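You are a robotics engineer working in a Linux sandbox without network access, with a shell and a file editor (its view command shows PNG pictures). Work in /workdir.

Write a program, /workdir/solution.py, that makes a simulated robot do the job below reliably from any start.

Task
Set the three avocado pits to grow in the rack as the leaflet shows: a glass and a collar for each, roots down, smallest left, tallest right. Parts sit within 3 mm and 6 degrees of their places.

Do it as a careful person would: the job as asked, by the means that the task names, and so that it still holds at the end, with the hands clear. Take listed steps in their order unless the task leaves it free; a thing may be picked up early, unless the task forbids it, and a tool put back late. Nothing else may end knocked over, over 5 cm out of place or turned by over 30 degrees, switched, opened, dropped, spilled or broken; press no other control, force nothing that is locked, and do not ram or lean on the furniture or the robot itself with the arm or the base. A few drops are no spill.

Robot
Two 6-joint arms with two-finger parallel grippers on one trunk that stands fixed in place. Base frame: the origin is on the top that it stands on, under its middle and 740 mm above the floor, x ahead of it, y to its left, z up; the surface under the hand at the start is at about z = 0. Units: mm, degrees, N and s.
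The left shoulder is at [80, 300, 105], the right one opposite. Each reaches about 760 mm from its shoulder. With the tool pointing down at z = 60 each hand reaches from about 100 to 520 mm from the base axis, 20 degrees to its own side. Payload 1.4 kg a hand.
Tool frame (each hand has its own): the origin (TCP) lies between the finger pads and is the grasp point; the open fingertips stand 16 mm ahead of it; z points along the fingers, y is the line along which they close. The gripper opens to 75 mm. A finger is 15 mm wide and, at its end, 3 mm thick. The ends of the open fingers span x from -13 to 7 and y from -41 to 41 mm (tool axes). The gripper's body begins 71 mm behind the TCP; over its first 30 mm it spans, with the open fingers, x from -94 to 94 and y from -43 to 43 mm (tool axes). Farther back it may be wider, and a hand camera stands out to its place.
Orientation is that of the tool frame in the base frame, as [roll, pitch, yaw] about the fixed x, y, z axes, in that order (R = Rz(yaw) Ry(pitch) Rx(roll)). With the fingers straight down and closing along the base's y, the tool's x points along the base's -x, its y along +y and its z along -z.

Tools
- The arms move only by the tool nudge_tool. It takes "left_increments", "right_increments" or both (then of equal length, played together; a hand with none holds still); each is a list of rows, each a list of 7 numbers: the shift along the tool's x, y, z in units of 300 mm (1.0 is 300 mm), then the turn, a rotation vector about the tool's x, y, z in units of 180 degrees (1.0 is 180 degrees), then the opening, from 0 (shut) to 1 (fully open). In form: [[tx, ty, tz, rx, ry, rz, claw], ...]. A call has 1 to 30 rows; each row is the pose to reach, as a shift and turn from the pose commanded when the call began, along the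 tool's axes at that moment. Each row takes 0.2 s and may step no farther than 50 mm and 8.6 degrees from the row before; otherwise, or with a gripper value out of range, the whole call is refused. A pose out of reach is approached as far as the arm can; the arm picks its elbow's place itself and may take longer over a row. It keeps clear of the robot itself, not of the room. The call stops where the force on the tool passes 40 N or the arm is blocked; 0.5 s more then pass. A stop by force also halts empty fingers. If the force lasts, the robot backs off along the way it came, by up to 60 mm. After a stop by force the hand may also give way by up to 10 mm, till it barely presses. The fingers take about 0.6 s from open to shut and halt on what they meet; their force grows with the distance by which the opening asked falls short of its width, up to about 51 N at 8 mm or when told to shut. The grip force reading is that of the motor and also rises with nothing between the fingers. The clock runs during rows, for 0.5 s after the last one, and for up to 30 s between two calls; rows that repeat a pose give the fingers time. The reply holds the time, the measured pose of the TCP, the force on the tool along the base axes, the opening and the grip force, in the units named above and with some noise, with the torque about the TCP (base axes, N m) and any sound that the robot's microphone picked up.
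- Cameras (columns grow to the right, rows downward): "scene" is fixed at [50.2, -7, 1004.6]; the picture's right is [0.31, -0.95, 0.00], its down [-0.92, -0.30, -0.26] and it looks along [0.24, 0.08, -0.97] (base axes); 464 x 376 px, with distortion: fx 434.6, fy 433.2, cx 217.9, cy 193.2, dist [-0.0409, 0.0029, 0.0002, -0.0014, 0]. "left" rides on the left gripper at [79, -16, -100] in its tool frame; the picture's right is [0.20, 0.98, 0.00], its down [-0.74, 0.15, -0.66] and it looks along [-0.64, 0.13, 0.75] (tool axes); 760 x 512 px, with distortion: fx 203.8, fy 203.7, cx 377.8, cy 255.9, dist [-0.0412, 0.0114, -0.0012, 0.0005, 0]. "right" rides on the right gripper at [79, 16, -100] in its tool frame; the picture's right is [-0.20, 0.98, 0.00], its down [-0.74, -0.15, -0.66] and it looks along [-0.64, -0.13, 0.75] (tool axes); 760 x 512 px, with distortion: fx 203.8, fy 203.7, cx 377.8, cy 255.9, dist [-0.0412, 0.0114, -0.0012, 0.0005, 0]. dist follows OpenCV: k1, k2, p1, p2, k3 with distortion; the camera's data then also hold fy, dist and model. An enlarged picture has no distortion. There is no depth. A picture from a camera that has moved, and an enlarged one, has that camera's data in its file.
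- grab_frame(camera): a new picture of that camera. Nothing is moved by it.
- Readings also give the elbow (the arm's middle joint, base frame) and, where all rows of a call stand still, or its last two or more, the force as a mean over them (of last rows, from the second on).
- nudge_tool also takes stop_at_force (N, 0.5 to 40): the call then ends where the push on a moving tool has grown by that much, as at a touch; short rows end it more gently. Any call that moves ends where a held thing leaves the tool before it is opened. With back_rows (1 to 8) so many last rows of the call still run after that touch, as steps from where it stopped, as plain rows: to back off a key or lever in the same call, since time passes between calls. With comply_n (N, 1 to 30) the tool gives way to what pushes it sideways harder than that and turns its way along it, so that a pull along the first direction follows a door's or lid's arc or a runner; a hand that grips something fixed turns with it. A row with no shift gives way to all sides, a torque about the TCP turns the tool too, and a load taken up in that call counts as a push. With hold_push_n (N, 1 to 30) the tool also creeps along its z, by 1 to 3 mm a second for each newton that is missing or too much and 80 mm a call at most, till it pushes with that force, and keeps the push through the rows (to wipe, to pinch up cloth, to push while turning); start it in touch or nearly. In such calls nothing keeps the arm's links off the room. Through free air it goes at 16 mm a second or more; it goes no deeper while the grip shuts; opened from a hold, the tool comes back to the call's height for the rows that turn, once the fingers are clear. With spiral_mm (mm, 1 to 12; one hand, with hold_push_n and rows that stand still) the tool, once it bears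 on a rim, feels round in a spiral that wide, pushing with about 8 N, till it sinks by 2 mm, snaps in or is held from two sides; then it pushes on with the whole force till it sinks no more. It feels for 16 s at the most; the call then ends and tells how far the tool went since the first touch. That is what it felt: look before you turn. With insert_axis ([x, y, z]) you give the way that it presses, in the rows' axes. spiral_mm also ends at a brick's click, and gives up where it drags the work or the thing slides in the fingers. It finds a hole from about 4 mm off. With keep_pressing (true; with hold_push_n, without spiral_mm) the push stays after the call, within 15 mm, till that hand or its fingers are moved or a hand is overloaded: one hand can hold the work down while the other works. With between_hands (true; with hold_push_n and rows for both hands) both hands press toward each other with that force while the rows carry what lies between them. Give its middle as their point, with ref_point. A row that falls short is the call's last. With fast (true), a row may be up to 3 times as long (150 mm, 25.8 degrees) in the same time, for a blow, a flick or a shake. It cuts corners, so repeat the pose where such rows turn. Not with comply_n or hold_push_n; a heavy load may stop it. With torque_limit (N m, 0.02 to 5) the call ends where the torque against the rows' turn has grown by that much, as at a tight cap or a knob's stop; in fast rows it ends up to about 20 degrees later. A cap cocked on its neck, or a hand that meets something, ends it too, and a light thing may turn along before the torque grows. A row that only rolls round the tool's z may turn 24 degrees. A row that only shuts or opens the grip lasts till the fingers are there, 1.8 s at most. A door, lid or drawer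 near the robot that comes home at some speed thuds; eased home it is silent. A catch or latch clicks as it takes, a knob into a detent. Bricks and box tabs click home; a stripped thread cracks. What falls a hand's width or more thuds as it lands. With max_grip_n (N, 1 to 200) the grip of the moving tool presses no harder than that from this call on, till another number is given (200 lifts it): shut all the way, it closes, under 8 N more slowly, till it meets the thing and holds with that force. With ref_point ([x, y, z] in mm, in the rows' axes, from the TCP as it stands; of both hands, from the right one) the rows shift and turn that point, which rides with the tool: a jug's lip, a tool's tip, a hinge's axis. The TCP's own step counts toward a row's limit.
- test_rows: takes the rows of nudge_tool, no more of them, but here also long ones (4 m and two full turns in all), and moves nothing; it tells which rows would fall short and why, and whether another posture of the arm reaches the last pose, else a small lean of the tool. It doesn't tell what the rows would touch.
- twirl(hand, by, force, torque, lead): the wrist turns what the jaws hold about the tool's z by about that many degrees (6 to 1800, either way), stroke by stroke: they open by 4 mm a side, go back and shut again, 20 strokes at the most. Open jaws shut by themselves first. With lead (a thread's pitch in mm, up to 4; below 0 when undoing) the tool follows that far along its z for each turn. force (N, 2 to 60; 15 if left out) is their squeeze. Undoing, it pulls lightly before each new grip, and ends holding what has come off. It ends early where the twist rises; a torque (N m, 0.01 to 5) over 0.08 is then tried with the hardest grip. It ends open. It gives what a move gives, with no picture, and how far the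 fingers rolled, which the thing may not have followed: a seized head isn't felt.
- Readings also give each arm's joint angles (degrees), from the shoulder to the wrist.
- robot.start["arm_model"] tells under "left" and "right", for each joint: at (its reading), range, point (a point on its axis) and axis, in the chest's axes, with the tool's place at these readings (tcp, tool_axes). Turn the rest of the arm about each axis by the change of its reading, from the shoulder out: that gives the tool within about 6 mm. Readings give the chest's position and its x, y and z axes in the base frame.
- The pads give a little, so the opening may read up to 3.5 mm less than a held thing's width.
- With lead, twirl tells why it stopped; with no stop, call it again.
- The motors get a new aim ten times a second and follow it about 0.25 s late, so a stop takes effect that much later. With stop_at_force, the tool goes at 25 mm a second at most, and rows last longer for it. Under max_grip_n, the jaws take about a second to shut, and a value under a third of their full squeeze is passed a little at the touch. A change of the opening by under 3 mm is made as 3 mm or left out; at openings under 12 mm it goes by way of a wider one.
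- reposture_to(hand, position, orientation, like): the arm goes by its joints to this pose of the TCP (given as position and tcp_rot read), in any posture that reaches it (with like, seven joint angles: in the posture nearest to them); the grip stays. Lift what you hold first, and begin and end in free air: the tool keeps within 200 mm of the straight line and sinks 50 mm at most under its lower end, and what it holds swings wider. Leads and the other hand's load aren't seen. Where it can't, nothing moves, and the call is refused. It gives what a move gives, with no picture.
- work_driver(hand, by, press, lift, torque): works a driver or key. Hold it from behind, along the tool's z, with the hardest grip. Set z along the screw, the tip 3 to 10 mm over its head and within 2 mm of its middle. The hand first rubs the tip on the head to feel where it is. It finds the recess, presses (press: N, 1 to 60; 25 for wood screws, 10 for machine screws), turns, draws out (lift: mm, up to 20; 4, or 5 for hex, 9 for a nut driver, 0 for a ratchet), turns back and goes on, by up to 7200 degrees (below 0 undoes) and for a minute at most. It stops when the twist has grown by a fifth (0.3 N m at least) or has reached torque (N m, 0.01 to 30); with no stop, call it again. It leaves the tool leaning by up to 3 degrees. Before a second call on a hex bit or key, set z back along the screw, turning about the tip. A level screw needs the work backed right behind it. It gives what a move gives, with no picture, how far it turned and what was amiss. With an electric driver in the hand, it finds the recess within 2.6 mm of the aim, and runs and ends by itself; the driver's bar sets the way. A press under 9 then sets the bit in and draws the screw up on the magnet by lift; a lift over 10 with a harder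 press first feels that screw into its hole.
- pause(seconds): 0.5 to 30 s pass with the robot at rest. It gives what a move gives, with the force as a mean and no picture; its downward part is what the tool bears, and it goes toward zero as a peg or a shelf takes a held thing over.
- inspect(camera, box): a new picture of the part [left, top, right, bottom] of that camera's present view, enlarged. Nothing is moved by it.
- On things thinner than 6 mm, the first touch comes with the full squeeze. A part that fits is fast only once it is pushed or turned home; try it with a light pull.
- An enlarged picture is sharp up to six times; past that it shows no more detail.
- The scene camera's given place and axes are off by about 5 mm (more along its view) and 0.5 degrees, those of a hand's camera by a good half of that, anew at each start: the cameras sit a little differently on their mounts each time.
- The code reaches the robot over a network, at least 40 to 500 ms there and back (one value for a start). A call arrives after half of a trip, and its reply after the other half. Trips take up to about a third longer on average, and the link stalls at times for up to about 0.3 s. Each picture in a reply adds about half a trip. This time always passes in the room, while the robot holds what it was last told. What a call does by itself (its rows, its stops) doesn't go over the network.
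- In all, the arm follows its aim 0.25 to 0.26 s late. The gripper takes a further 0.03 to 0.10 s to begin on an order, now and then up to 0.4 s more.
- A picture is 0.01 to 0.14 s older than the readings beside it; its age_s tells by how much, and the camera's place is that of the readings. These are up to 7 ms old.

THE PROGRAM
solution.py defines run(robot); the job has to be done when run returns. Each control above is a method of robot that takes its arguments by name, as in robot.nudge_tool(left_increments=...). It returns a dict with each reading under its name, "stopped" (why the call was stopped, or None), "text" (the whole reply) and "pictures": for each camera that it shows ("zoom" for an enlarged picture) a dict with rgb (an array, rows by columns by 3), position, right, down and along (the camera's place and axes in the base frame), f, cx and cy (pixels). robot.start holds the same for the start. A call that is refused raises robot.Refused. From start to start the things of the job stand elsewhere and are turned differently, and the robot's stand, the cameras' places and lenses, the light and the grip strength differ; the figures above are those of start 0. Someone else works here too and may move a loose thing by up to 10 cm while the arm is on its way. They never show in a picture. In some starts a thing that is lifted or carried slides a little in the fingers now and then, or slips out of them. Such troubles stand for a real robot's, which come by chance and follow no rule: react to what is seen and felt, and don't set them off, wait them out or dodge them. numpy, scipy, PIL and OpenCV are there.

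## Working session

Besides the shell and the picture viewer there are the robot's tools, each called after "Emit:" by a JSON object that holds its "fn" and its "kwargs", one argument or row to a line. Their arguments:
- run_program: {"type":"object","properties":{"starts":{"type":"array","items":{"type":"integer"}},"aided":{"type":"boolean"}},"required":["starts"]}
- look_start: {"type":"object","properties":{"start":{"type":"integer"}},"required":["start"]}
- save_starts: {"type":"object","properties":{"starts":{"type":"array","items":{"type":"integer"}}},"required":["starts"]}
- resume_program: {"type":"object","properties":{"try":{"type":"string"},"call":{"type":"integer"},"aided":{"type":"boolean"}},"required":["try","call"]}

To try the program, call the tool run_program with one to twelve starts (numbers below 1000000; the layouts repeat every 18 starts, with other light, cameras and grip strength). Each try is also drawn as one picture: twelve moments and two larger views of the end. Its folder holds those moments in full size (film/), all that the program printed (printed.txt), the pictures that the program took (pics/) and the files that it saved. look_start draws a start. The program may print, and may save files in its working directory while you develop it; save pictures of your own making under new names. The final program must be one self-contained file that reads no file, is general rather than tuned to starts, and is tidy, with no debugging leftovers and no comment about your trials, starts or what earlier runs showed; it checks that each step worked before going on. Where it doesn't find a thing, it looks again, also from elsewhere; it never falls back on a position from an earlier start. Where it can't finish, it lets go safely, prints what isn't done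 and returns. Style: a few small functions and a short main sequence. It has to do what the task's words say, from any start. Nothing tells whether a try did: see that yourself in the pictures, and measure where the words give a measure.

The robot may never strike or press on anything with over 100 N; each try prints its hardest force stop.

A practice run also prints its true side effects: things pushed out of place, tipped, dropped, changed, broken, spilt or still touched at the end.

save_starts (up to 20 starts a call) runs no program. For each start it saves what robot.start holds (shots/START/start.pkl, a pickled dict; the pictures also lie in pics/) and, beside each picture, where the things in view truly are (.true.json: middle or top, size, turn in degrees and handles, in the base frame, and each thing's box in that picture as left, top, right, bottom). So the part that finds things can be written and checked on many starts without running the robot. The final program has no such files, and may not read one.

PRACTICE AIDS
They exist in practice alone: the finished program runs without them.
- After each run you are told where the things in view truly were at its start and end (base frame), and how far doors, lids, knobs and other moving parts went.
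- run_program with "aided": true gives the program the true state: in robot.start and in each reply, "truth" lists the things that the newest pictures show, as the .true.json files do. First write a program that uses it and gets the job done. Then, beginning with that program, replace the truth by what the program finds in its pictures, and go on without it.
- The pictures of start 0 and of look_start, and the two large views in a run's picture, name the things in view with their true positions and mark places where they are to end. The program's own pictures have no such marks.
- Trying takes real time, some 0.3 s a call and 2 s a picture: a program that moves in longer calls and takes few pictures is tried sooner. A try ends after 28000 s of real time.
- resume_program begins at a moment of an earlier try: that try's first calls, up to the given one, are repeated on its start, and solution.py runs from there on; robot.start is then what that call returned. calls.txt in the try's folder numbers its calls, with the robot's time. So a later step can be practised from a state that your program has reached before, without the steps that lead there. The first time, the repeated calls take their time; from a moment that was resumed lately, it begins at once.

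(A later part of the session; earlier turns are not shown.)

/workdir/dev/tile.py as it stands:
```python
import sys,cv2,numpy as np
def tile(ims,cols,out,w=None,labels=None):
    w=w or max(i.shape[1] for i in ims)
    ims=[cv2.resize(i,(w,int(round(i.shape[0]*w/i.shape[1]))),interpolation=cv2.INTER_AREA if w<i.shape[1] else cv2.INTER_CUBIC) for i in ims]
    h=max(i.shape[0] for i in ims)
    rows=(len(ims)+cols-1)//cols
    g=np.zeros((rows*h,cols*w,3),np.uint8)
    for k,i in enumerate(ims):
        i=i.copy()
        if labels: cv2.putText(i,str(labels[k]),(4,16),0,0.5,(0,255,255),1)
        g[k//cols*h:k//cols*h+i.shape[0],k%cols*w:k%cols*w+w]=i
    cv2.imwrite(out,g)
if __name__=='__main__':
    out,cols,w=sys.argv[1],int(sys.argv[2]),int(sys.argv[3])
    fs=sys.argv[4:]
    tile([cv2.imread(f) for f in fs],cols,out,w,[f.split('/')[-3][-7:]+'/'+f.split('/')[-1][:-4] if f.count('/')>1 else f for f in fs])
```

View /workdir/view/a.png

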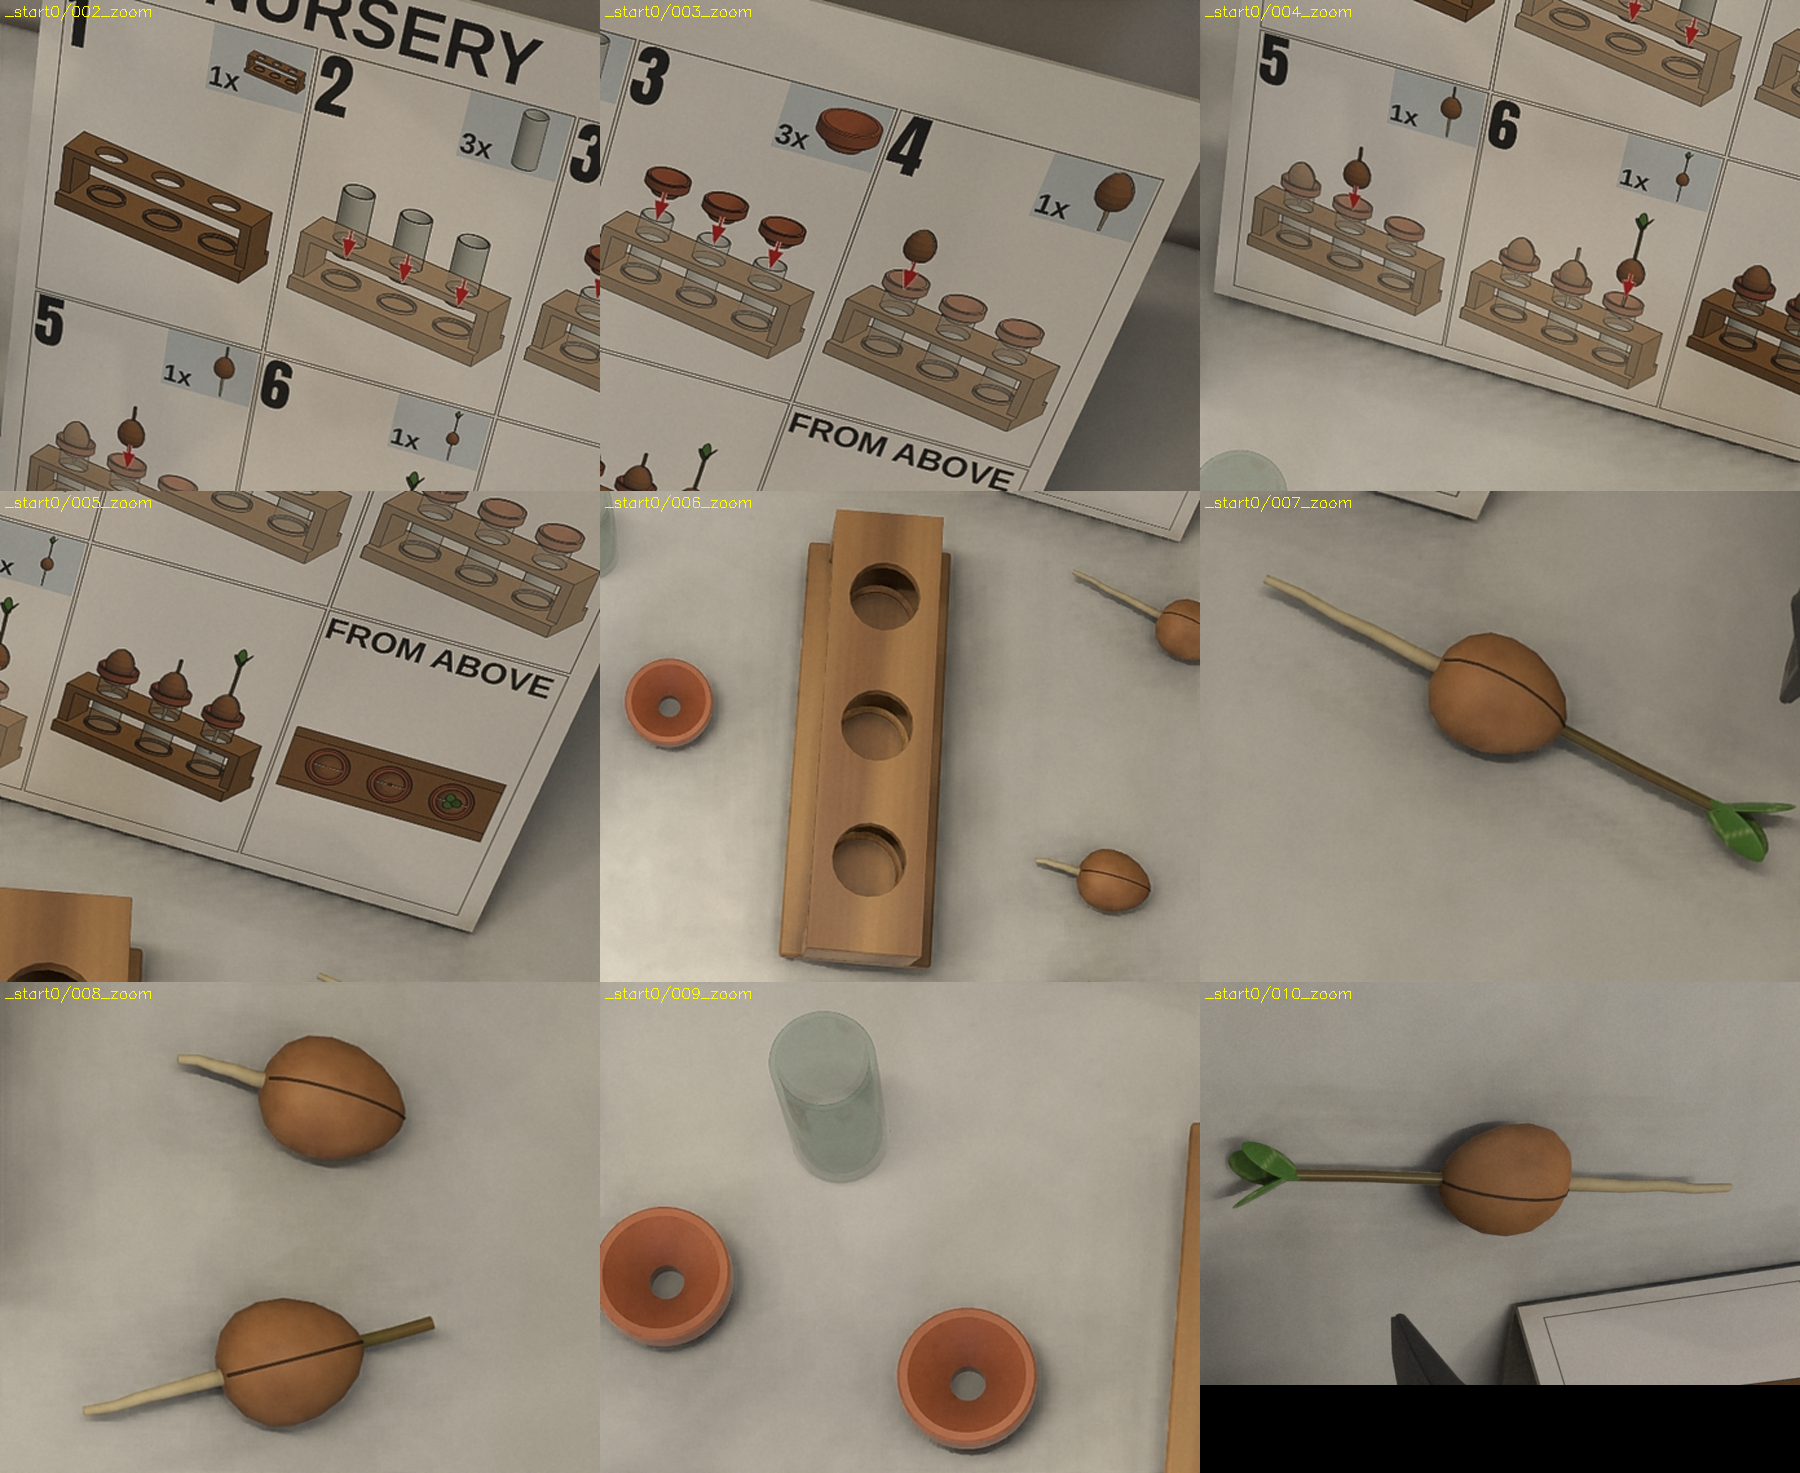

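```bash
cd /workdir; cat > dev/kin.py <<'E'
import numpy as np
from scipy.spatial.transform import Rotation as Rot
SIDE={'left':1,'right':-1}
LO=np.array([-148,-88,2,-88,2,-118.]);HI=np.array([173,118,175,88,178,118.])
def pose(R=np.eye(3),p=(0,0,0)):
    T=np.eye(4);T[:3,:3]=R;T[:3,3]=p;return T
def rv(v): return Rot.from_rotvec(v,degrees=True).as_matrix()
def Rx(a): return rv([a,0,0])
def Ry(a): return rv([0,a,0])
def Rz(a): return rv([0,0,a])
def inv(T): return pose(T[:3,:3].T,-T[:3,:3].T@T[:3,3])
def apply(T,P): return np.asarray(P)@T[:3,:3].T+T[:3,3]
def frames(hand,q):
    s=SIDE[hand]
    A=pose(Rz(-s*q[0]),(60,300*s,105))
    B=A@pose(Ry(q[1]),(20,0,0))
    C=B@pose(Ry(q[2]),(0,0,264))
    D=C@pose(Ry(q[3]),(-60,0,245))
    E=D@pose(Rx(-s*(q[4]-90)),(0,0,74))
    F=E@pose(Rz(-s*q[5]))
    return [A,B,C,D,E,F,F@pose(p=(44,0,166.3))]
def fk(hand,q): return frames(hand,q)[-1]
def ik(hand,T):
    s=SIDE[hand]
    W=apply(T,(-44,0,-166.3))-(60,300*s,105)
    psi=np.degrees(np.arctan2(W[1],W[0]))
    R=Rz(-psi)@T[:3,:3]
    pitch=np.arctan2(R[0,2],R[2,2])%(2*np.pi)
    b=-np.degrees(np.arcsin(np.clip(R[1,2],-1,1)))
    c=np.degrees(np.arctan2(R[1,0],R[1,1]))
    r=np.hypot(W[0],W[1])-20-74*np.sin(pitch);z=W[2]-74*np.cos(pitch)
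    L1,L2=264,np.hypot(60,245)
    ce=(r*r+z*z-L1*L1-L2*L2)/(2*L1*L2)
    if abs(ce)>1: return None
    e=np.arccos(ce)
    q2=np.degrees(np.arctan2(r,z)-np.arctan2(L2*np.sin(e),L1+L2*ce))
    q3=np.degrees(e+np.arctan2(60,245))
    return np.array([-s*psi,q2,q3,np.degrees(pitch)-q2-q3,90-s*b,-s*c])
def margin(q): return -99 if q is None else min((q-LO).min(),(HI-q).min())
def tool(p,heading,lean,roll=0):
    """lean 0: straight down; leaning towards heading"""
    return pose(Rz(heading)@Ry(180-lean)@Rz(roll),p)
def read(r,hand):
    return pose(Rot.from_euler('xyz',r[hand+'_tcp_rot'],degrees=True).as_matrix(),r[hand+'_position'])
def joints(r,hand): return np.delete(np.array(r[hand+'_joint angles'],float),2)
def diff(A,B):
    D=inv(A)@B
    return np.r_[D[:3,3],Rot.from_matrix(D[:3,:3]).as_rotvec(degrees=True)]
if __name__=='__main__':
    import pickle
    np.set_printoptions(precision=2,suppress=True)
    d=pickle.load(open('shots/0/start.pkl','rb'))
    for h in SIDE:
        m=d['arm_model'][h]
        for k in range(4):
            q=LO+(HI-LO)*np.random.rand(6) if k else np.delete(m['at'],2)
            T=np.eye(4)
            for a,at,p,ax in zip(np.insert(q,2,0),m['at'],m['point'],m['axis']):
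                R=rv(np.array(ax)*(a-at));T=T@pose(R,np.array(p)-R@p)
            T=pose(p=(0,0,105))@T@pose(np.array(m['tool_axes']).T,m['tcp'])
            print(diff(T,fk(h,q)),q,ik(h,fk(h,q)))
E
python3 dev/kin.py
cat > dev/ex.py <<'E'
import pickle
from kin import *
np.set_printoptions(precision=2,suppress=True,linewidth=170)
class Ex:
    def __init__(s,robot):
        s.robot=robot;s.r=robot.start;s.cmd={h:read(s.r,h) for h in SIDE};s.claw={h:1 for h in SIDE};s.log=[];s.f=open('log.txt','w')
    def send(s,h,Ts,**kw):
        for i in range(0,len(Ts),30):
            part=Ts[i:i+30]
            rows=[[float(x) for x in np.r_[diff(s.cmd[h],T)/[300,300,300,180,180,180],s.claw[h]]] for T in part]
            s.r=s.robot.nudge_tool(**{h+'_increments':rows},**kw)
            s.cmd[h]=part[-1]
            if s.r['stopped'] or 'out of reach' in s.r['text']: print(s.r['text'])
        qc=ik(h,s.cmd[h])
        print(h,'t',s.r['time_s'],'err',read(s.r,h)[:3,3]-s.cmd[h][:3,3],'dq',joints(s.r,h)-qc,'q',qc,'F',s.r[h+'_contact_force'],file=s.f,flush=True)
    def go(s,h,T,**kw):
        q1=ik(h,T)
        if margin(q1)<2: print('skip',T[:3,3],q1);return False
        return s.goq(h,q1,**kw)
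    def goq(s,h,q1,**kw):
        q0=ik(h,s.cmd[h]);n=1
        while True:
            Ts=[fk(h,q0+(q1-q0)*k/n) for k in range(n+1)]
            D=np.array([diff(a,b) for a,b in zip(Ts,Ts[1:])])
            if np.linalg.norm(D[:,:3],axis=1).max()<35 and np.linalg.norm(D[:,3:],axis=1).max()<7:break
            n+=1
        s.send(h,Ts[1:]+Ts[-1:],**kw);return True
    def pic(s,cam,box=None,tag=''):
        r=s.robot.inspect(camera=cam,box=[int(b) for b in box]) if box is not None else s.robot.grab_frame(camera=cam)
        p=r['pictures']['zoom' if box is not None else cam]
        s.log.append(dict(cam=cam,pic=p,tag=tag,truth=r.get('truth'),r={k:v for k,v in s.r.items() if k not in('pictures','truth')},cmd=dict(s.cmd)))
        return p
    def zoom_at(s,P,half):
        p=s.robot.start['pictures']['scene'];d=np.array(P)-p['position'];z=d@p['along']
        u,v=p['cx']+p['f']*(d@p['right'])/z,p['cy']+p['f']*(d@p['down'])/z;w=half*p['f']/z
        return s.pic('scene',[max(0,u-w*1.2),max(0,v-w),min(464,u+w*1.2),min(376,v+w)])
    def save(s): pickle.dump(s.log,open('log.pkl','wb'))
E
cat > solution.py <<'E'
import sys; sys.path.insert(0,'/workdir/dev')
from ex import *
def run(robot):
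    e=Ex(robot)
    e.go('right',tool((400,-300,220),0,40))
    for claw,roll in [(1,0),(1,90),(1,-90),(0.47,-90),(0.47,0),(0.47,45),(0,0),(0,90)]:
        e.claw['right']=claw
        T=tool((380,-60,300),40,90,roll)
        e.go('right',T)
        e.zoom_at(apply(T,(-10,0,-90)),135)
        e.pic('right')
    e.claw['right']=1
    T=tool((300,-120,560),40,170,0)
    if e.go('right',T):
        e.pic('scene')
    e.save()
E
```

```text
[ 0.03 -0.01  0.04 -0.    0.    0.  ] [ 0.24 24.71 74.22 80.79 89.79  0.37] [ 0.24 24.71 74.22 80.79 89.79  0.37]
[ 0.07 -0.06  0.06 -0.    0.    0.  ] [ -7.96  48.39  93.49  78.83 119.42  51.97] [ -7.96  48.39  93.49  78.83 119.42  51.97]
[ 0.02  0.05  0.06 -0.    0.    0.  ] [-51.13  90.09 160.22 -14.49  40.6   19.21] [-51.13  90.09 160.22 -14.49  40.6   19.21]
[ 0.05 -0.01  0.12 -0.    0.    0.  ] [-79.02  60.9  172.7  -16.61  75.78  61.31] [-79.02  60.9  172.7  -16.61  75.78  61.31]
[ 0.    0.01  0.04  0.   -0.    0.01] [ 0.22 24.95 72.71 82.19 89.83  0.41] [ 0.22 24.95 72.71 82.19 89.83  0.41]
[-0.    0.08 -0.02  0.    0.    0.01] [  8.09  55.5  127.57  -7.35  49.34 -65.66] [  8.09  55.5  127.57  -7.35  49.34 -65.66]
[-0.    0.02  0.05  0.    0.    0.  ] [145.53   4.3   64.64 -34.68 145.31 -41.28] [145.53   4.3   64.64 -34.68 145.31 -41.28]
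[-0.03 -0.01 -0.01  0.   -0.    0.  ] [-64.75 -74.2  104.65  57.32  27.61  46.63] [ 115.25  -22.46  110.23  184.47  152.39 -133.37]
```

Emit:
{"fn": "run_program", "kwargs": {
  "starts": [0],
  "aided": true
}}

```text
start 0: the program ran to its end; ended at 34 s after 25 calls; force stops 0; side effects: none; picture: runs/004_start0/film.png
truly, at the start (base frame, mm): sprouting rack middle [273.0, -29.0, 41.0], turned 13.0 degrees; tall glass middle [347.0, 177.0, 45.0], turned 158.0 degrees; pit collar middle [263.0, 96.0, 12.0], turned -77.0 degrees; tall glass middle [548.0, 304.0, 45.0], turned -79.0 degrees; pit collar middle [267.0, 223.0, 12.0], turned -121.0 degrees; tall glass middle [422.0, 251.0, 45.0], turned 50.0 degrees; pit collar middle [277.0, 319.0, 12.0], turned -72.0 degrees; split avocado pit middle [238.0, -180.0, 17.0], turned 18.0 degrees; budding avocado pit middle [154.0, -191.0, 17.0], turned 49.0 degrees; leafy avocado pit middle [403.0, -209.0, 17.0], turned 35.0 degrees; red cup middle [342.0, 424.0, 23.0], turned -90.0 degrees; cup lid middle [432.0, 420.0, 11.0], turned -90.0 degrees; cup lid middle [252.0, 416.0, 11.0], turned -90.0 degrees; purple cup middle [432.0, 513.0, 23.0], turned -90.0 degrees; white cup middle [342.0, 513.0, 23.0], turned -90.0 degrees; cup lid middle [252.0, 509.0, 11.0], turned -90.0 degrees
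truly, at the end (base frame, mm): sprouting rack middle [273.0, -29.0, 41.0], turned 13.0 degrees; tall glass middle [347.0, 177.0, 45.0], turned 158.0 degrees; pit collar middle [263.0, 96.0, 12.0], turned -77.0 degrees; tall glass middle [548.0, 304.0, 45.0], turned -79.0 degrees; pit collar middle [267.0, 223.0, 12.0], turned -121.0 degrees; tall glass middle [422.0, 251.0, 45.0], turned 50.0 degrees; pit collar middle [277.0, 319.0, 12.0], turned -72.0 degrees; split avocado pit middle [238.0, -180.0, 17.0], turned 18.0 degrees; budding avocado pit middle [154.0, -191.0, 17.0], turned 49.0 degrees; leafy avocado pit middle [403.0, -209.0, 17.0], turned 35.0 degrees; red cup middle [342.0, 424.0, 23.0], turned -90.0 degrees; cup lid middle [432.0, 420.0, 11.0], turned -90.0 degrees; cup lid middle [252.0, 416.0, 11.0], turned -90.0 degrees; purple cup middle [432.0, 513.0, 23.0], turned -90.0 degrees; white cup middle [342.0, 513.0, 23.0], turned -90.0 degrees; cup lid middle [252.0, 509.0, 11.0], turned -90.0 degrees
skip [ 300. -120.  560.] [  35.88  -12.04  123.14 -101.12   89.28    4.06]
```

```bash
cd /workdir; cat runs/004_start0/log.txt; P=runs/004_start0/pics; python3 dev/tile.py view/a.png 4 464 $P/*_zoom.png
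```

```text
right t 2.1 err [-0.8  0.8  0. ] dq [ 0.2   0.18 -0.22  0.45  0.3   0.3 ] q [ 0.   -9.58 97.92 51.65 90.    0.  ] F [0.9, 1.0, 0.4]
right t 5.0 err [ 0.2  0.  -0.7] dq [-0.05  0.13 -0.19  0.36  0.05  0.3 ] q [ 34.65 -25.13 128.89 -13.76  84.65  -0.  ] F [0.4, 0.1, -0.3]
right t 9.3 err [-0.  -0.3  0. ] dq [-0.03 -0.16  0.23 -0.17  0.17 -0.1 ] q [ 24.23 -22.04 137.17 -25.13  74.23  90.  ] F [-0.1, 0.8, 1.3]
right t 16.2 err [-0.3  0.7 -0.3] dq [-0.03  0.02  0.03 -0.04 -0.33  0.2 ] q [ 45.43 -24.12 138.37 -24.26  95.43 -90.  ] F [0.4, 0.0, 0.4]
right t 18.3 err [-0.2  0.2  0.2] dq [ 0.07  0.02 -0.07  0.06  0.07  0.2 ] q [ 45.43 -24.12 138.37 -24.26  95.43 -90.  ] F [-0.3, -0.6, 0.0]
right t 22.6 err [ 0.1 -0.2  0.2] dq [ 0.25 -0.07  0.11 -0.24  0.55 -0.4 ] q [ 34.65 -25.13 128.89 -13.76  84.65  -0.  ] F [-0.4, 0.0, -0.7]
right t 25.8 err [-0.2 -0.   0.2] dq [-0.   -0.05 -0.1   0.25 -0.   -0.2 ] q [ 27.2  -23.85 131.1  -17.25  77.2   45.  ] F [1.8, 0.8, 1.0]
right t 28.8 err [-0.1  0.8 -0.5] dq [-0.05  0.13  0.01 -0.04 -0.35  0.2 ] q [ 34.65 -25.13 128.89 -13.76  84.65  -0.  ] F [0.6, 1.0, -1.7]
right t 33.1 err [-0.1 -0.3 -0.6] dq [ 0.17 -0.16  0.13  0.03  0.57 -0.4 ] q [ 24.23 -22.04 137.17 -25.13  74.23  90.  ] F [0.8, -0.1, 1.2]
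```

View /workdir/view/a.png

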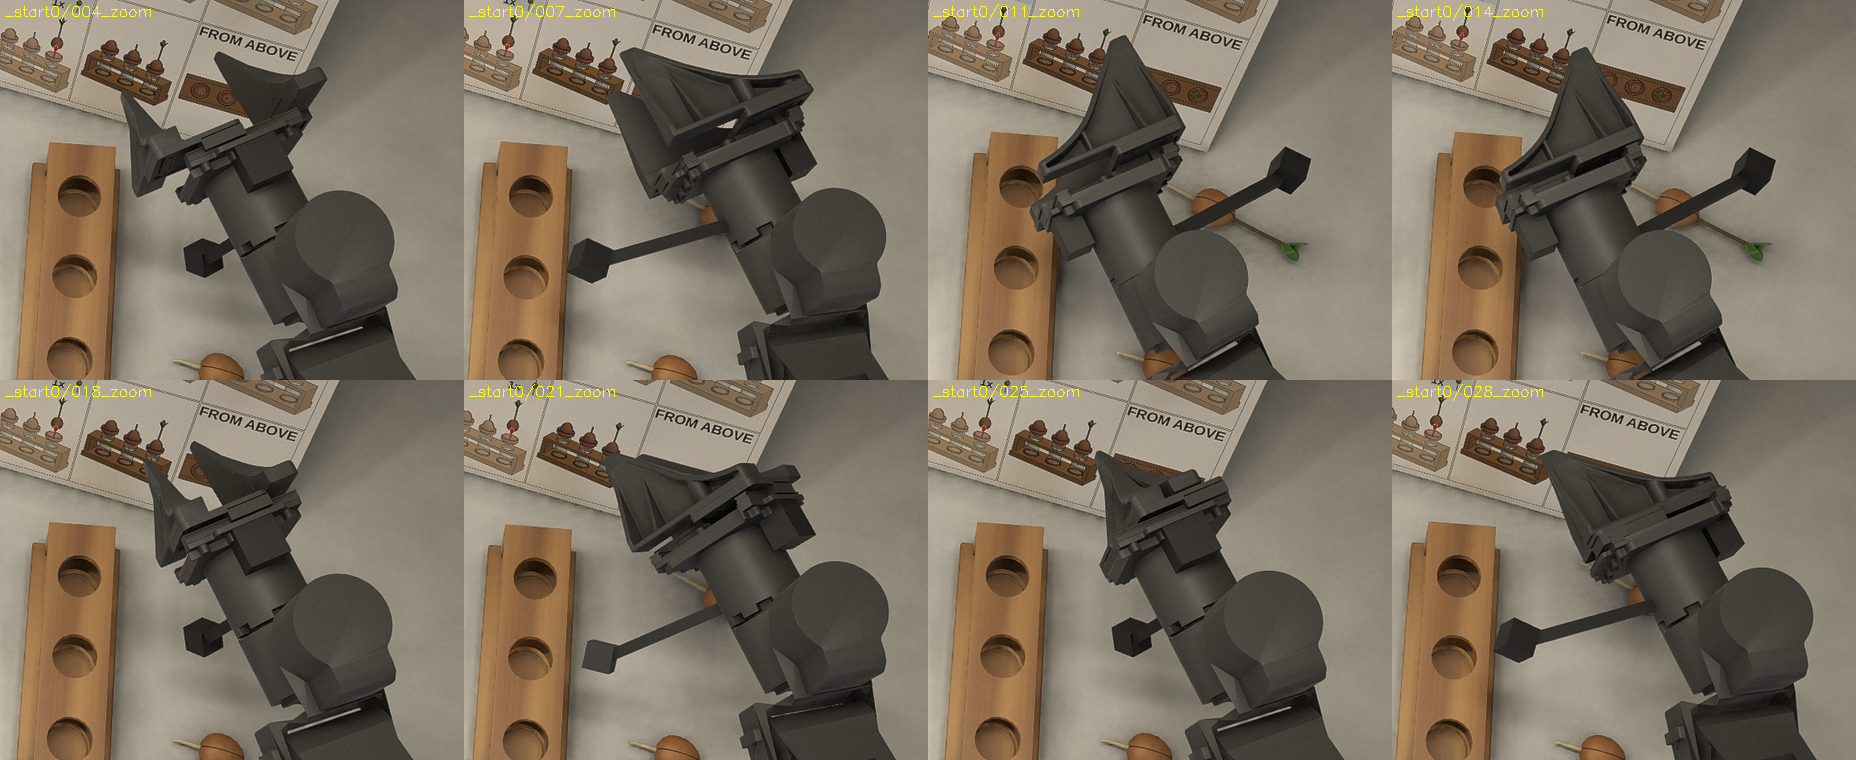

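```bash
cd /workdir; cat > dev/g1.py <<'E'
import pickle,cv2
from kin import *
from tile import tile
L=pickle.load(open('runs/004_start0/log.pkl','rb'))
def proj(p,P):
    d=np.asarray(P)-p['position'];z=d@p['along']
    x,y=(d@p['right'])/z,(d@p['down'])/z
    if 'dist' in p:
        k1,k2,p1,p2,k3=p['dist'];r=x*x+y*y;g=1+k1*r+k2*r*r
        x,y=x*g+2*p1*x*y+p2*(r+2*x*x),y*g+p1*(r+2*y*y)+2*p2*x*y
    return np.stack([p['cx']+p['f']*x,p['cy']+p.get('fy',p['f'])*y],-1)
if __name__=='__main__':
  Z=[l for l in L if l['cam']=='scene']
  ims=[]
  for i,ax,c in [(1,1,-25),(7,1,0),(3,1,18),(0,0,-44),(4,0,-44),(6,0,-44)]:
    l=Z[i];T=read(l['r'],'right')
    u,v=np.meshgrid(np.arange(-120,120,.4),np.arange(30,-210,-.4))
    P=np.stack([u,u*0+c,v],-1) if ax==1 else np.stack([u*0+c,u,v],-1)
    m=proj(l['pic'],apply(T,P)).astype(np.float32)
    im=cv2.remap(l['pic']['rgb'][...,::-1].copy(),m[...,0],m[...,1],cv2.INTER_CUBIC)
    im=(255*(im/255)**.7).astype(np.uint8)
    for g in range(-120,120,20):
        x=int((g+120)/.4);im[::4,x]=(0,255,0);cv2.putText(im,str(g),(x,590),0,.4,(0,255,255))
    for g in range(20,-210,-20):
        y=int((30-g)/.4);im[y,::4]=(0,255,0);cv2.putText(im,str(g),(0,y),0,.4,(0,255,255))
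    ims.append(im)
  tile(ims,3,'view/a.png')
E
python3 dev/g1.py; P=runs/004_start0/pics; ls $P | grep right.png | tr '\n' ' '; python3 dev/tile.py view/b.png 2 760 $P/005_right.png $P/015_right.png $P/019_right.png $P/026_right.png
```

```text
000_right.png 005_right.png 008_right.png 012_right.png 015_right.png 019_right.png 022_right.png 026_right.png 029_right.png 
```

View /workdir/view/a.png

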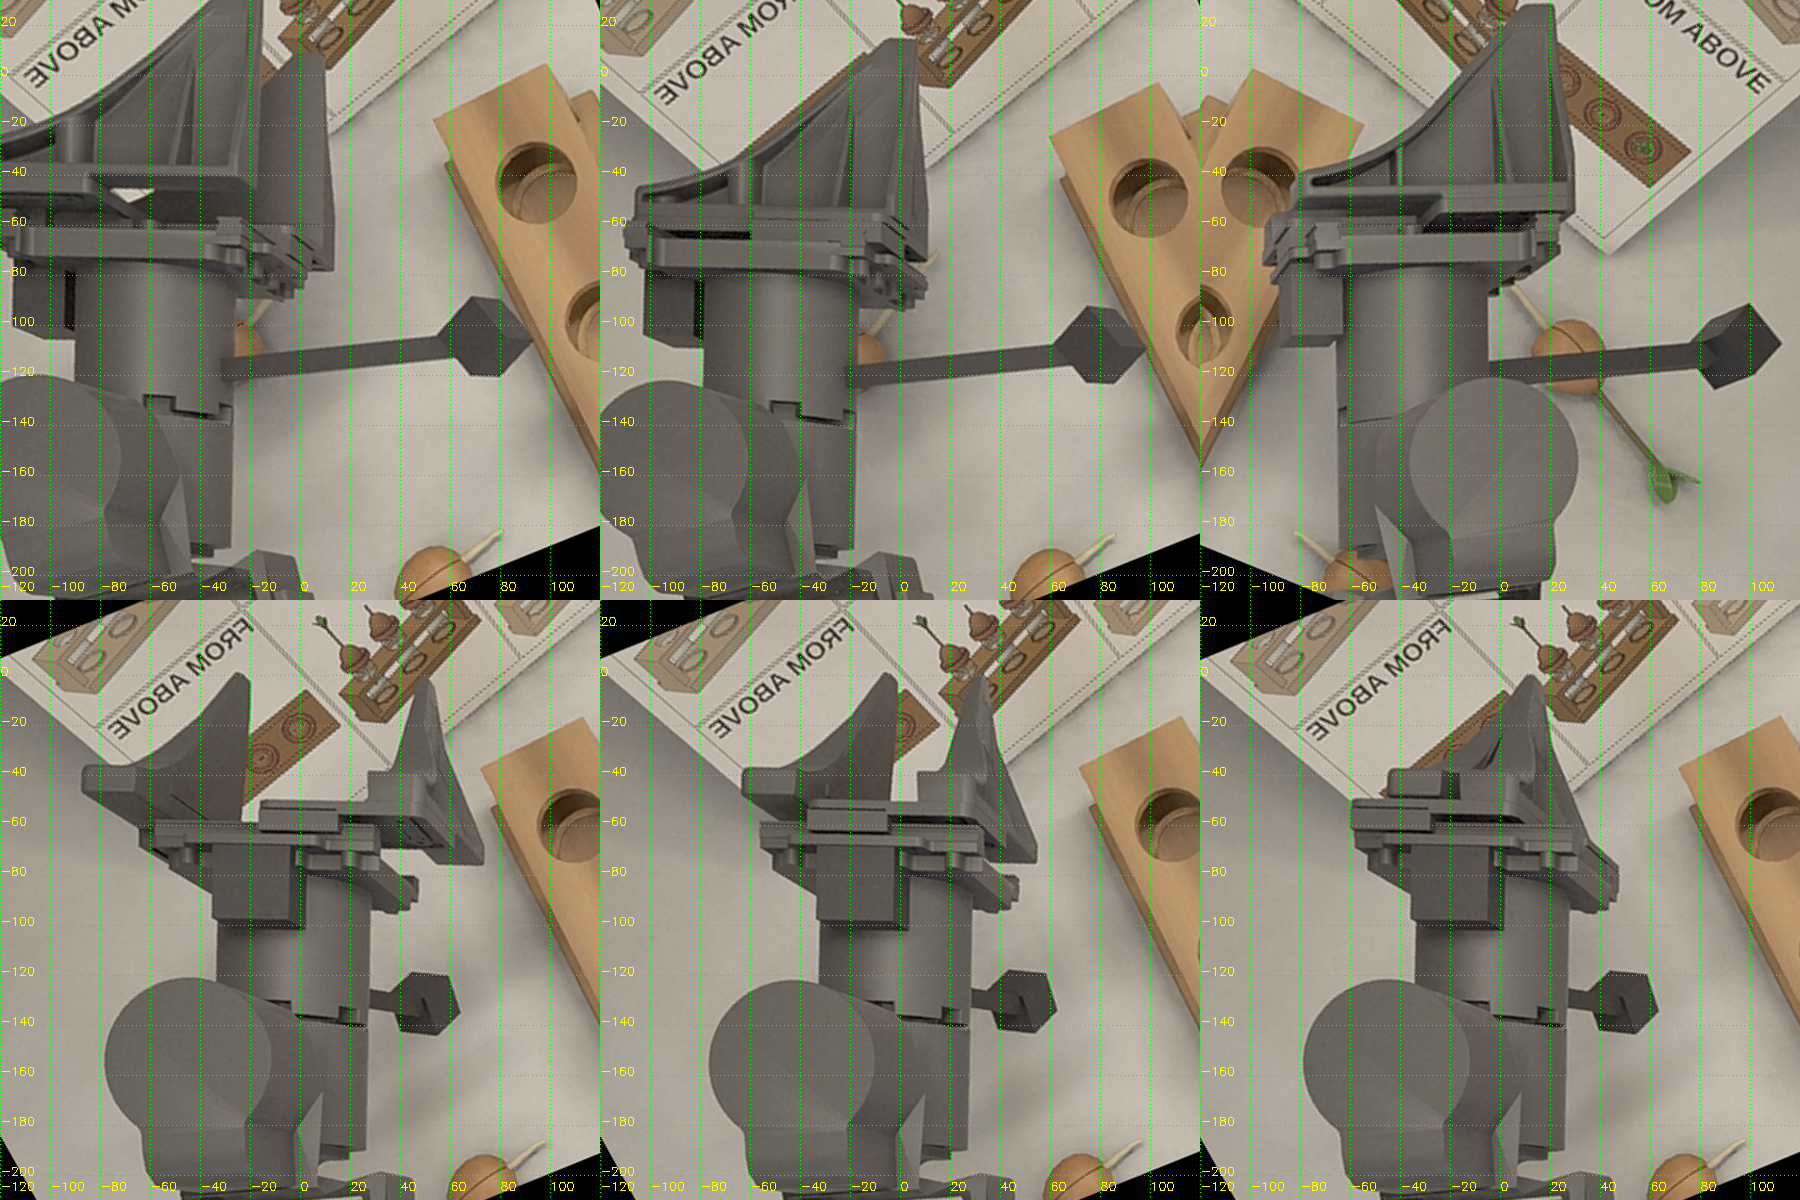

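View /workdir/view/b.png

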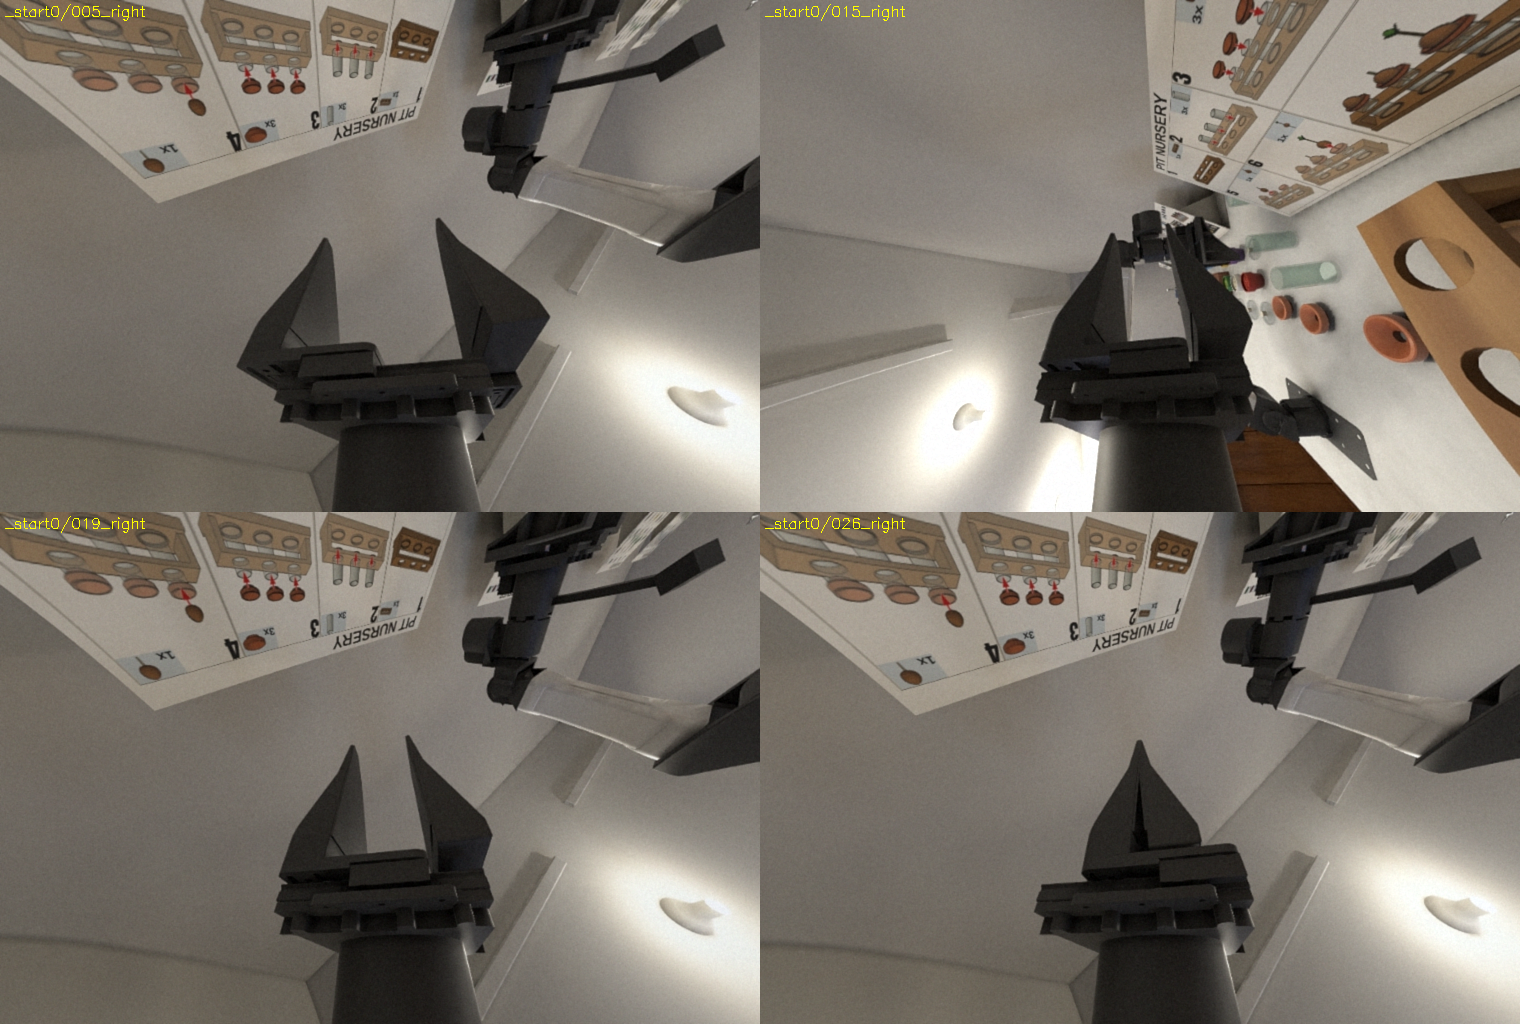

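```bash
cd /workdir
cat > solution.py <<'E'
import sys; sys.path.insert(0,'/workdir/dev')
from ex import *
from g1 import proj
PTS=np.array([(0,41,16),(0,-41,16),(-94,60,-46),(-94,-60,-46),(8,62,-58),(8,-62,-58),(95,0,-95),(80,30,-100),(80,-30,-100),(-44,0,-190),(-44,0,-140)])
def free(h,q,zmin=135):
    F=frames(h,q);P=np.vstack([apply(F[-1],PTS),F[3][:3,3]-(0,0,30)])
    return P[:,2].min()>zmin and (P[:,0]-470-.5*P[:,2]).max()<0 and P[:,0].min()>130 and P[:,0].max()<640 and (P[:,1]*SIDE[h]).min()>-170 and np.hypot(P[:,0]-60,P[:,1]-300*SIDE[h]).min()>130 and abs(P[:,1]).max()<480
def run(robot):
    e=Ex(robot);rng=np.random.default_rng(1)
    rack=[t for t in robot.start['truth'] if 'rack' in t['name']][0]
    TR=pose(Rz(rack['yaw']),rack['centre'])
    C=apply(TR,[(x,y,z) for x in(-130,0,130) for y in (-45,45) for z in(-41,41)])
    home=np.array([-20,-25,95,70,90,0.])
    for h in SIDE: e.goq(h,home)
    e.pic('scene');e.zoom_at(rack['centre'],150)
    for x in(-80,0,80): e.zoom_at(apply(TR,(x,0,0)),70)
    for h in SIDE:
        p=robot.start['pictures'][h]
        M=inv(read(robot.start,h))@pose(np.array([p['right'],p['down'],p['along']]).T,p['position'])
        q=home;n=0
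        for it in range(400000):
            T=tool(np.array(rack['centre'])+rng.uniform([-200,-250,90],[200,250,260]),rng.uniform(-180,180),rng.uniform(0,75),rng.uniform(-180,180))
            Pc=apply(inv(T@M),C)
            if Pc[:,2].min()<40: continue
            u=Pc[:,:2]/Pc[:,2:]
            if abs(u[:,0]).max()>1.7 or abs(u[:,1]).max()>1.2 or ((abs(u[:,0])<.7)&(u[:,1]>0)).sum()>1: continue
            q1=ik(h,T)
            if margin(q1)<4 or not all(free(h,q+(q1-q)*t) for t in np.linspace(0,1,15)): continue
            if n==21 and not all(free(h,home+(q1-home)*t) for t in np.linspace(0,1,15)): continue
            e.claw[h]=0;e.goq(h,q1);q=q1
            p=e.pic(h)
            uv=proj(p,C);lo=np.maximum(uv.min(0)-25,0);hi=np.minimum(uv.max(0)+25,(760,512))
            e.pic(h,np.r_[lo,hi])
            if n==3:
                for j in range(6):
                    for sg in (3,-3):
                        e.goq(h,q+sg*np.eye(6)[j]);e.goq(h,q);e.pic(h,np.r_[lo,hi],tag=f'b{j}{sg}')
            n+=1
            if n==22: break
        e.goq(h,home)
    e.save()
E
```

```text
(no output)
```

Emit:
{"fn": "run_program", "kwargs": {
  "starts": [0,17],
  "aided": true
}}

```text
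start 0: the program crashed; ended at 0 s after 0 calls; force stops 0; side effects: none; picture: runs/005_start0/film.png
truly, at the start (base frame, mm): sprouting rack middle [273.0, -29.0, 41.0], turned 13.0 degrees; tall glass middle [347.0, 177.0, 45.0], turned 158.0 degrees; pit collar middle [263.0, 96.0, 12.0], turned -77.0 degrees; tall glass middle [548.0, 304.0, 45.0], turned -79.0 degrees; pit collar middle [267.0, 223.0, 12.0], turned -121.0 degrees; tall glass middle [422.0, 251.0, 45.0], turned 50.0 degrees; pit collar middle [277.0, 319.0, 12.0], turned -72.0 degrees; split avocado pit middle [238.0, -180.0, 17.0], turned 18.0 degrees; budding avocado pit middle [154.0, -191.0, 17.0], turned 49.0 degrees; leafy avocado pit middle [403.0, -209.0, 17.0], turned 35.0 degrees; red cup middle [342.0, 424.0, 23.0], turned -90.0 degrees; cup lid middle [432.0, 420.0, 11.0], turned -90.0 degrees; cup lid middle [252.0, 416.0, 11.0], turned -90.0 degrees; purple cup middle [432.0, 513.0, 23.0], turned -90.0 degrees; white cup middle [342.0, 513.0, 23.0], turned -90.0 degrees; cup lid middle [252.0, 509.0, 11.0], turned -90.0 degrees
truly, at the end (base frame, mm): sprouting rack middle [273.0, -29.0, 41.0], turned 13.0 degrees; tall glass middle [347.0, 177.0, 45.0], turned 158.0 degrees; pit collar middle [263.0, 96.0, 12.0], turned -77.0 degrees; tall glass middle [548.0, 304.0, 45.0], turned -79.0 degrees; pit collar middle [267.0, 223.0, 12.0], turned -121.0 degrees; tall glass middle [422.0, 251.0, 45.0], turned 50.0 degrees; pit collar middle [277.0, 319.0, 12.0], turned -72.0 degrees; split avocado pit middle [238.0, -180.0, 17.0], turned 18.0 degrees; budding avocado pit middle [154.0, -191.0, 17.0], turned 49.0 degrees; leafy avocado pit middle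 [403.0, -209.0, 17.0], turned 35.0 degrees; red cup middle [342.0, 424.0, 23.0], turned -90.0 degrees; cup lid middle [432.0, 420.0, 11.0], turned -90.0 degrees; cup lid middle [252.0, 416.0, 11.0], turned -90.0 degrees; purple cup middle [432.0, 513.0, 23.0], turned -90.0 degrees; white cup middle [342.0, 513.0, 23.0], turned -90.0 degrees; cup lid middle [252.0, 509.0, 11.0], turned -90.0 degrees
Traceback (most recent call last):
  File "solution.py", line 3, in <module>
    from g1 import proj
  File "/workdir/dev/g1.py", line 4, in <module>
    L=pickle.load(open('runs/004_start0/log.pkl','rb'))
                  ~~~~^^^^^^^^^^^^^^^^^^^^^^^^^^^^^^^^
FileNotFoundError: [Errno 2] No such file or directory: 'runs/004_start0/log.pkl'

start 17: the program crashed; ended at 0 s after 0 calls; force stops 0; side effects: none; picture: runs/005_start17/film.png
truly, at the start (base frame, mm): sprouting rack middle [287.0, -28.0, 41.0], turned -86.0 degrees; tall glass middle [398.0, 63.0, 45.0], turned -11.0 degrees; pit collar middle [140.0, 36.0, 12.0], turned -158.0 degrees; tall glass middle [327.0, 206.0, 45.0], turned 164.0 degrees; pit collar middle [163.0, 178.0, 12.0], turned -65.0 degrees; tall glass middle [418.0, 251.0, 45.0], turned -157.0 degrees; pit collar middle [298.0, 286.0, 12.0], turned -102.0 degrees; split avocado pit middle [249.0, -216.0, 17.0], turned -8.0 degrees; budding avocado pit middle [158.0, -217.0, 17.0], turned -8.0 degrees; leafy avocado pit middle [357.0, -270.0, 17.0], turned 41.0 degrees; cup lid middle [382.0, 370.0, 11.0], turned -90.0 degrees; red cup middle [292.0, 374.0, 23.0], turned -90.0 degrees; purple cup middle [382.0, 463.0, 23.0], turned -90.0 degrees; white cup middle [292.0, 463.0, 23.0], turned -90.0 degrees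; cup lid middle [202.0, 366.0, 11.0], turned -90.0 degrees; yellow cup middle [382.0, 552.0, 23.0], turned -90.0 degrees
truly, at the end (base frame, mm): sprouting rack middle [287.0, -28.0, 41.0], turned -86.0 degrees; tall glass middle [398.0, 63.0, 45.0], turned -11.0 degrees; pit collar middle [140.0, 36.0, 12.0], turned -158.0 degrees; tall glass middle [327.0, 206.0, 45.0], turned 164.0 degrees; pit collar middle [163.0, 178.0, 12.0], turned -65.0 degrees; tall glass middle [418.0, 251.0, 45.0], turned -157.0 degrees; pit collar middle [298.0, 286.0, 12.0], turned -102.0 degrees; split avocado pit middle [249.0, -216.0, 17.0], turned -8.0 degrees; budding avocado pit middle [158.0, -217.0, 17.0], turned -8.0 degrees; leafy avocado pit middle [357.0, -270.0, 17.0], turned 41.0 degrees; cup lid middle [382.0, 370.0, 11.0], turned -90.0 degrees; red cup middle [292.0, 374.0, 23.0], turned -90.0 degrees; purple cup middle [382.0, 463.0, 23.0], turned -90.0 degrees; white cup middle [292.0, 463.0, 23.0], turned -90.0 degrees; cup lid middle [202.0, 366.0, 11.0], turned -90.0 degrees; yellow cup middle [382.0, 552.0, 23.0], turned -90.0 degrees
Traceback (most recent call last):
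  File "solution.py", line 3, in <module>
    from g1 import proj
  File "/workdir/dev/g1.py", line 4, in <module>
    L=pickle.load(open('runs/004_start0/log.pkl','rb'))
                  ~~~~^^^^^^^^^^^^^^^^^^^^^^^^^^^^^^^^
FileNotFoundError: [Errno 2] No such file or directory: 'runs/004_start0/log.pkl'
```

```bash
cd /workdir; sed -i "/^L=pickle/d" dev/g1.py; cat > dev/mock.py <<'E'
import sys,pickle,json,runpy,time,os
s=sys.argv[1]
st=pickle.load(open(f'/workdir/shots/{s}/start.pkl','rb'));st['truth']=json.load(open(f'/workdir/shots/{s}/pics/000_scene.true.json'))['things']
class R:
    start=st;n=0
    def nudge_tool(s,**k): R.n+=1;return st
    def grab_frame(s,camera): return st
    def inspect(s,camera,box): return {'pictures':{'zoom':st['pictures'][camera]}}
os.chdir('/tmp');t=time.time();runpy.run_path('/workdir/solution.py')['run'](R());print(R.n,time.time()-t)
E
python3 dev/mock.py 0; python3 dev/mock.py 17
```

```text
4 39.374122858047485
4 39.079092264175415
```

```bash
cd /workdir; sed -i 's/home=np.array(\[-20,-25,95,70,90,0.\])/home=np.array([-10,-15,85,70,90,0.])/' solution.py; python3 dev/mock.py 0; python3 dev/mock.py 17
```

```text
101 2.0417280197143555
97 1.6330130100250244
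```

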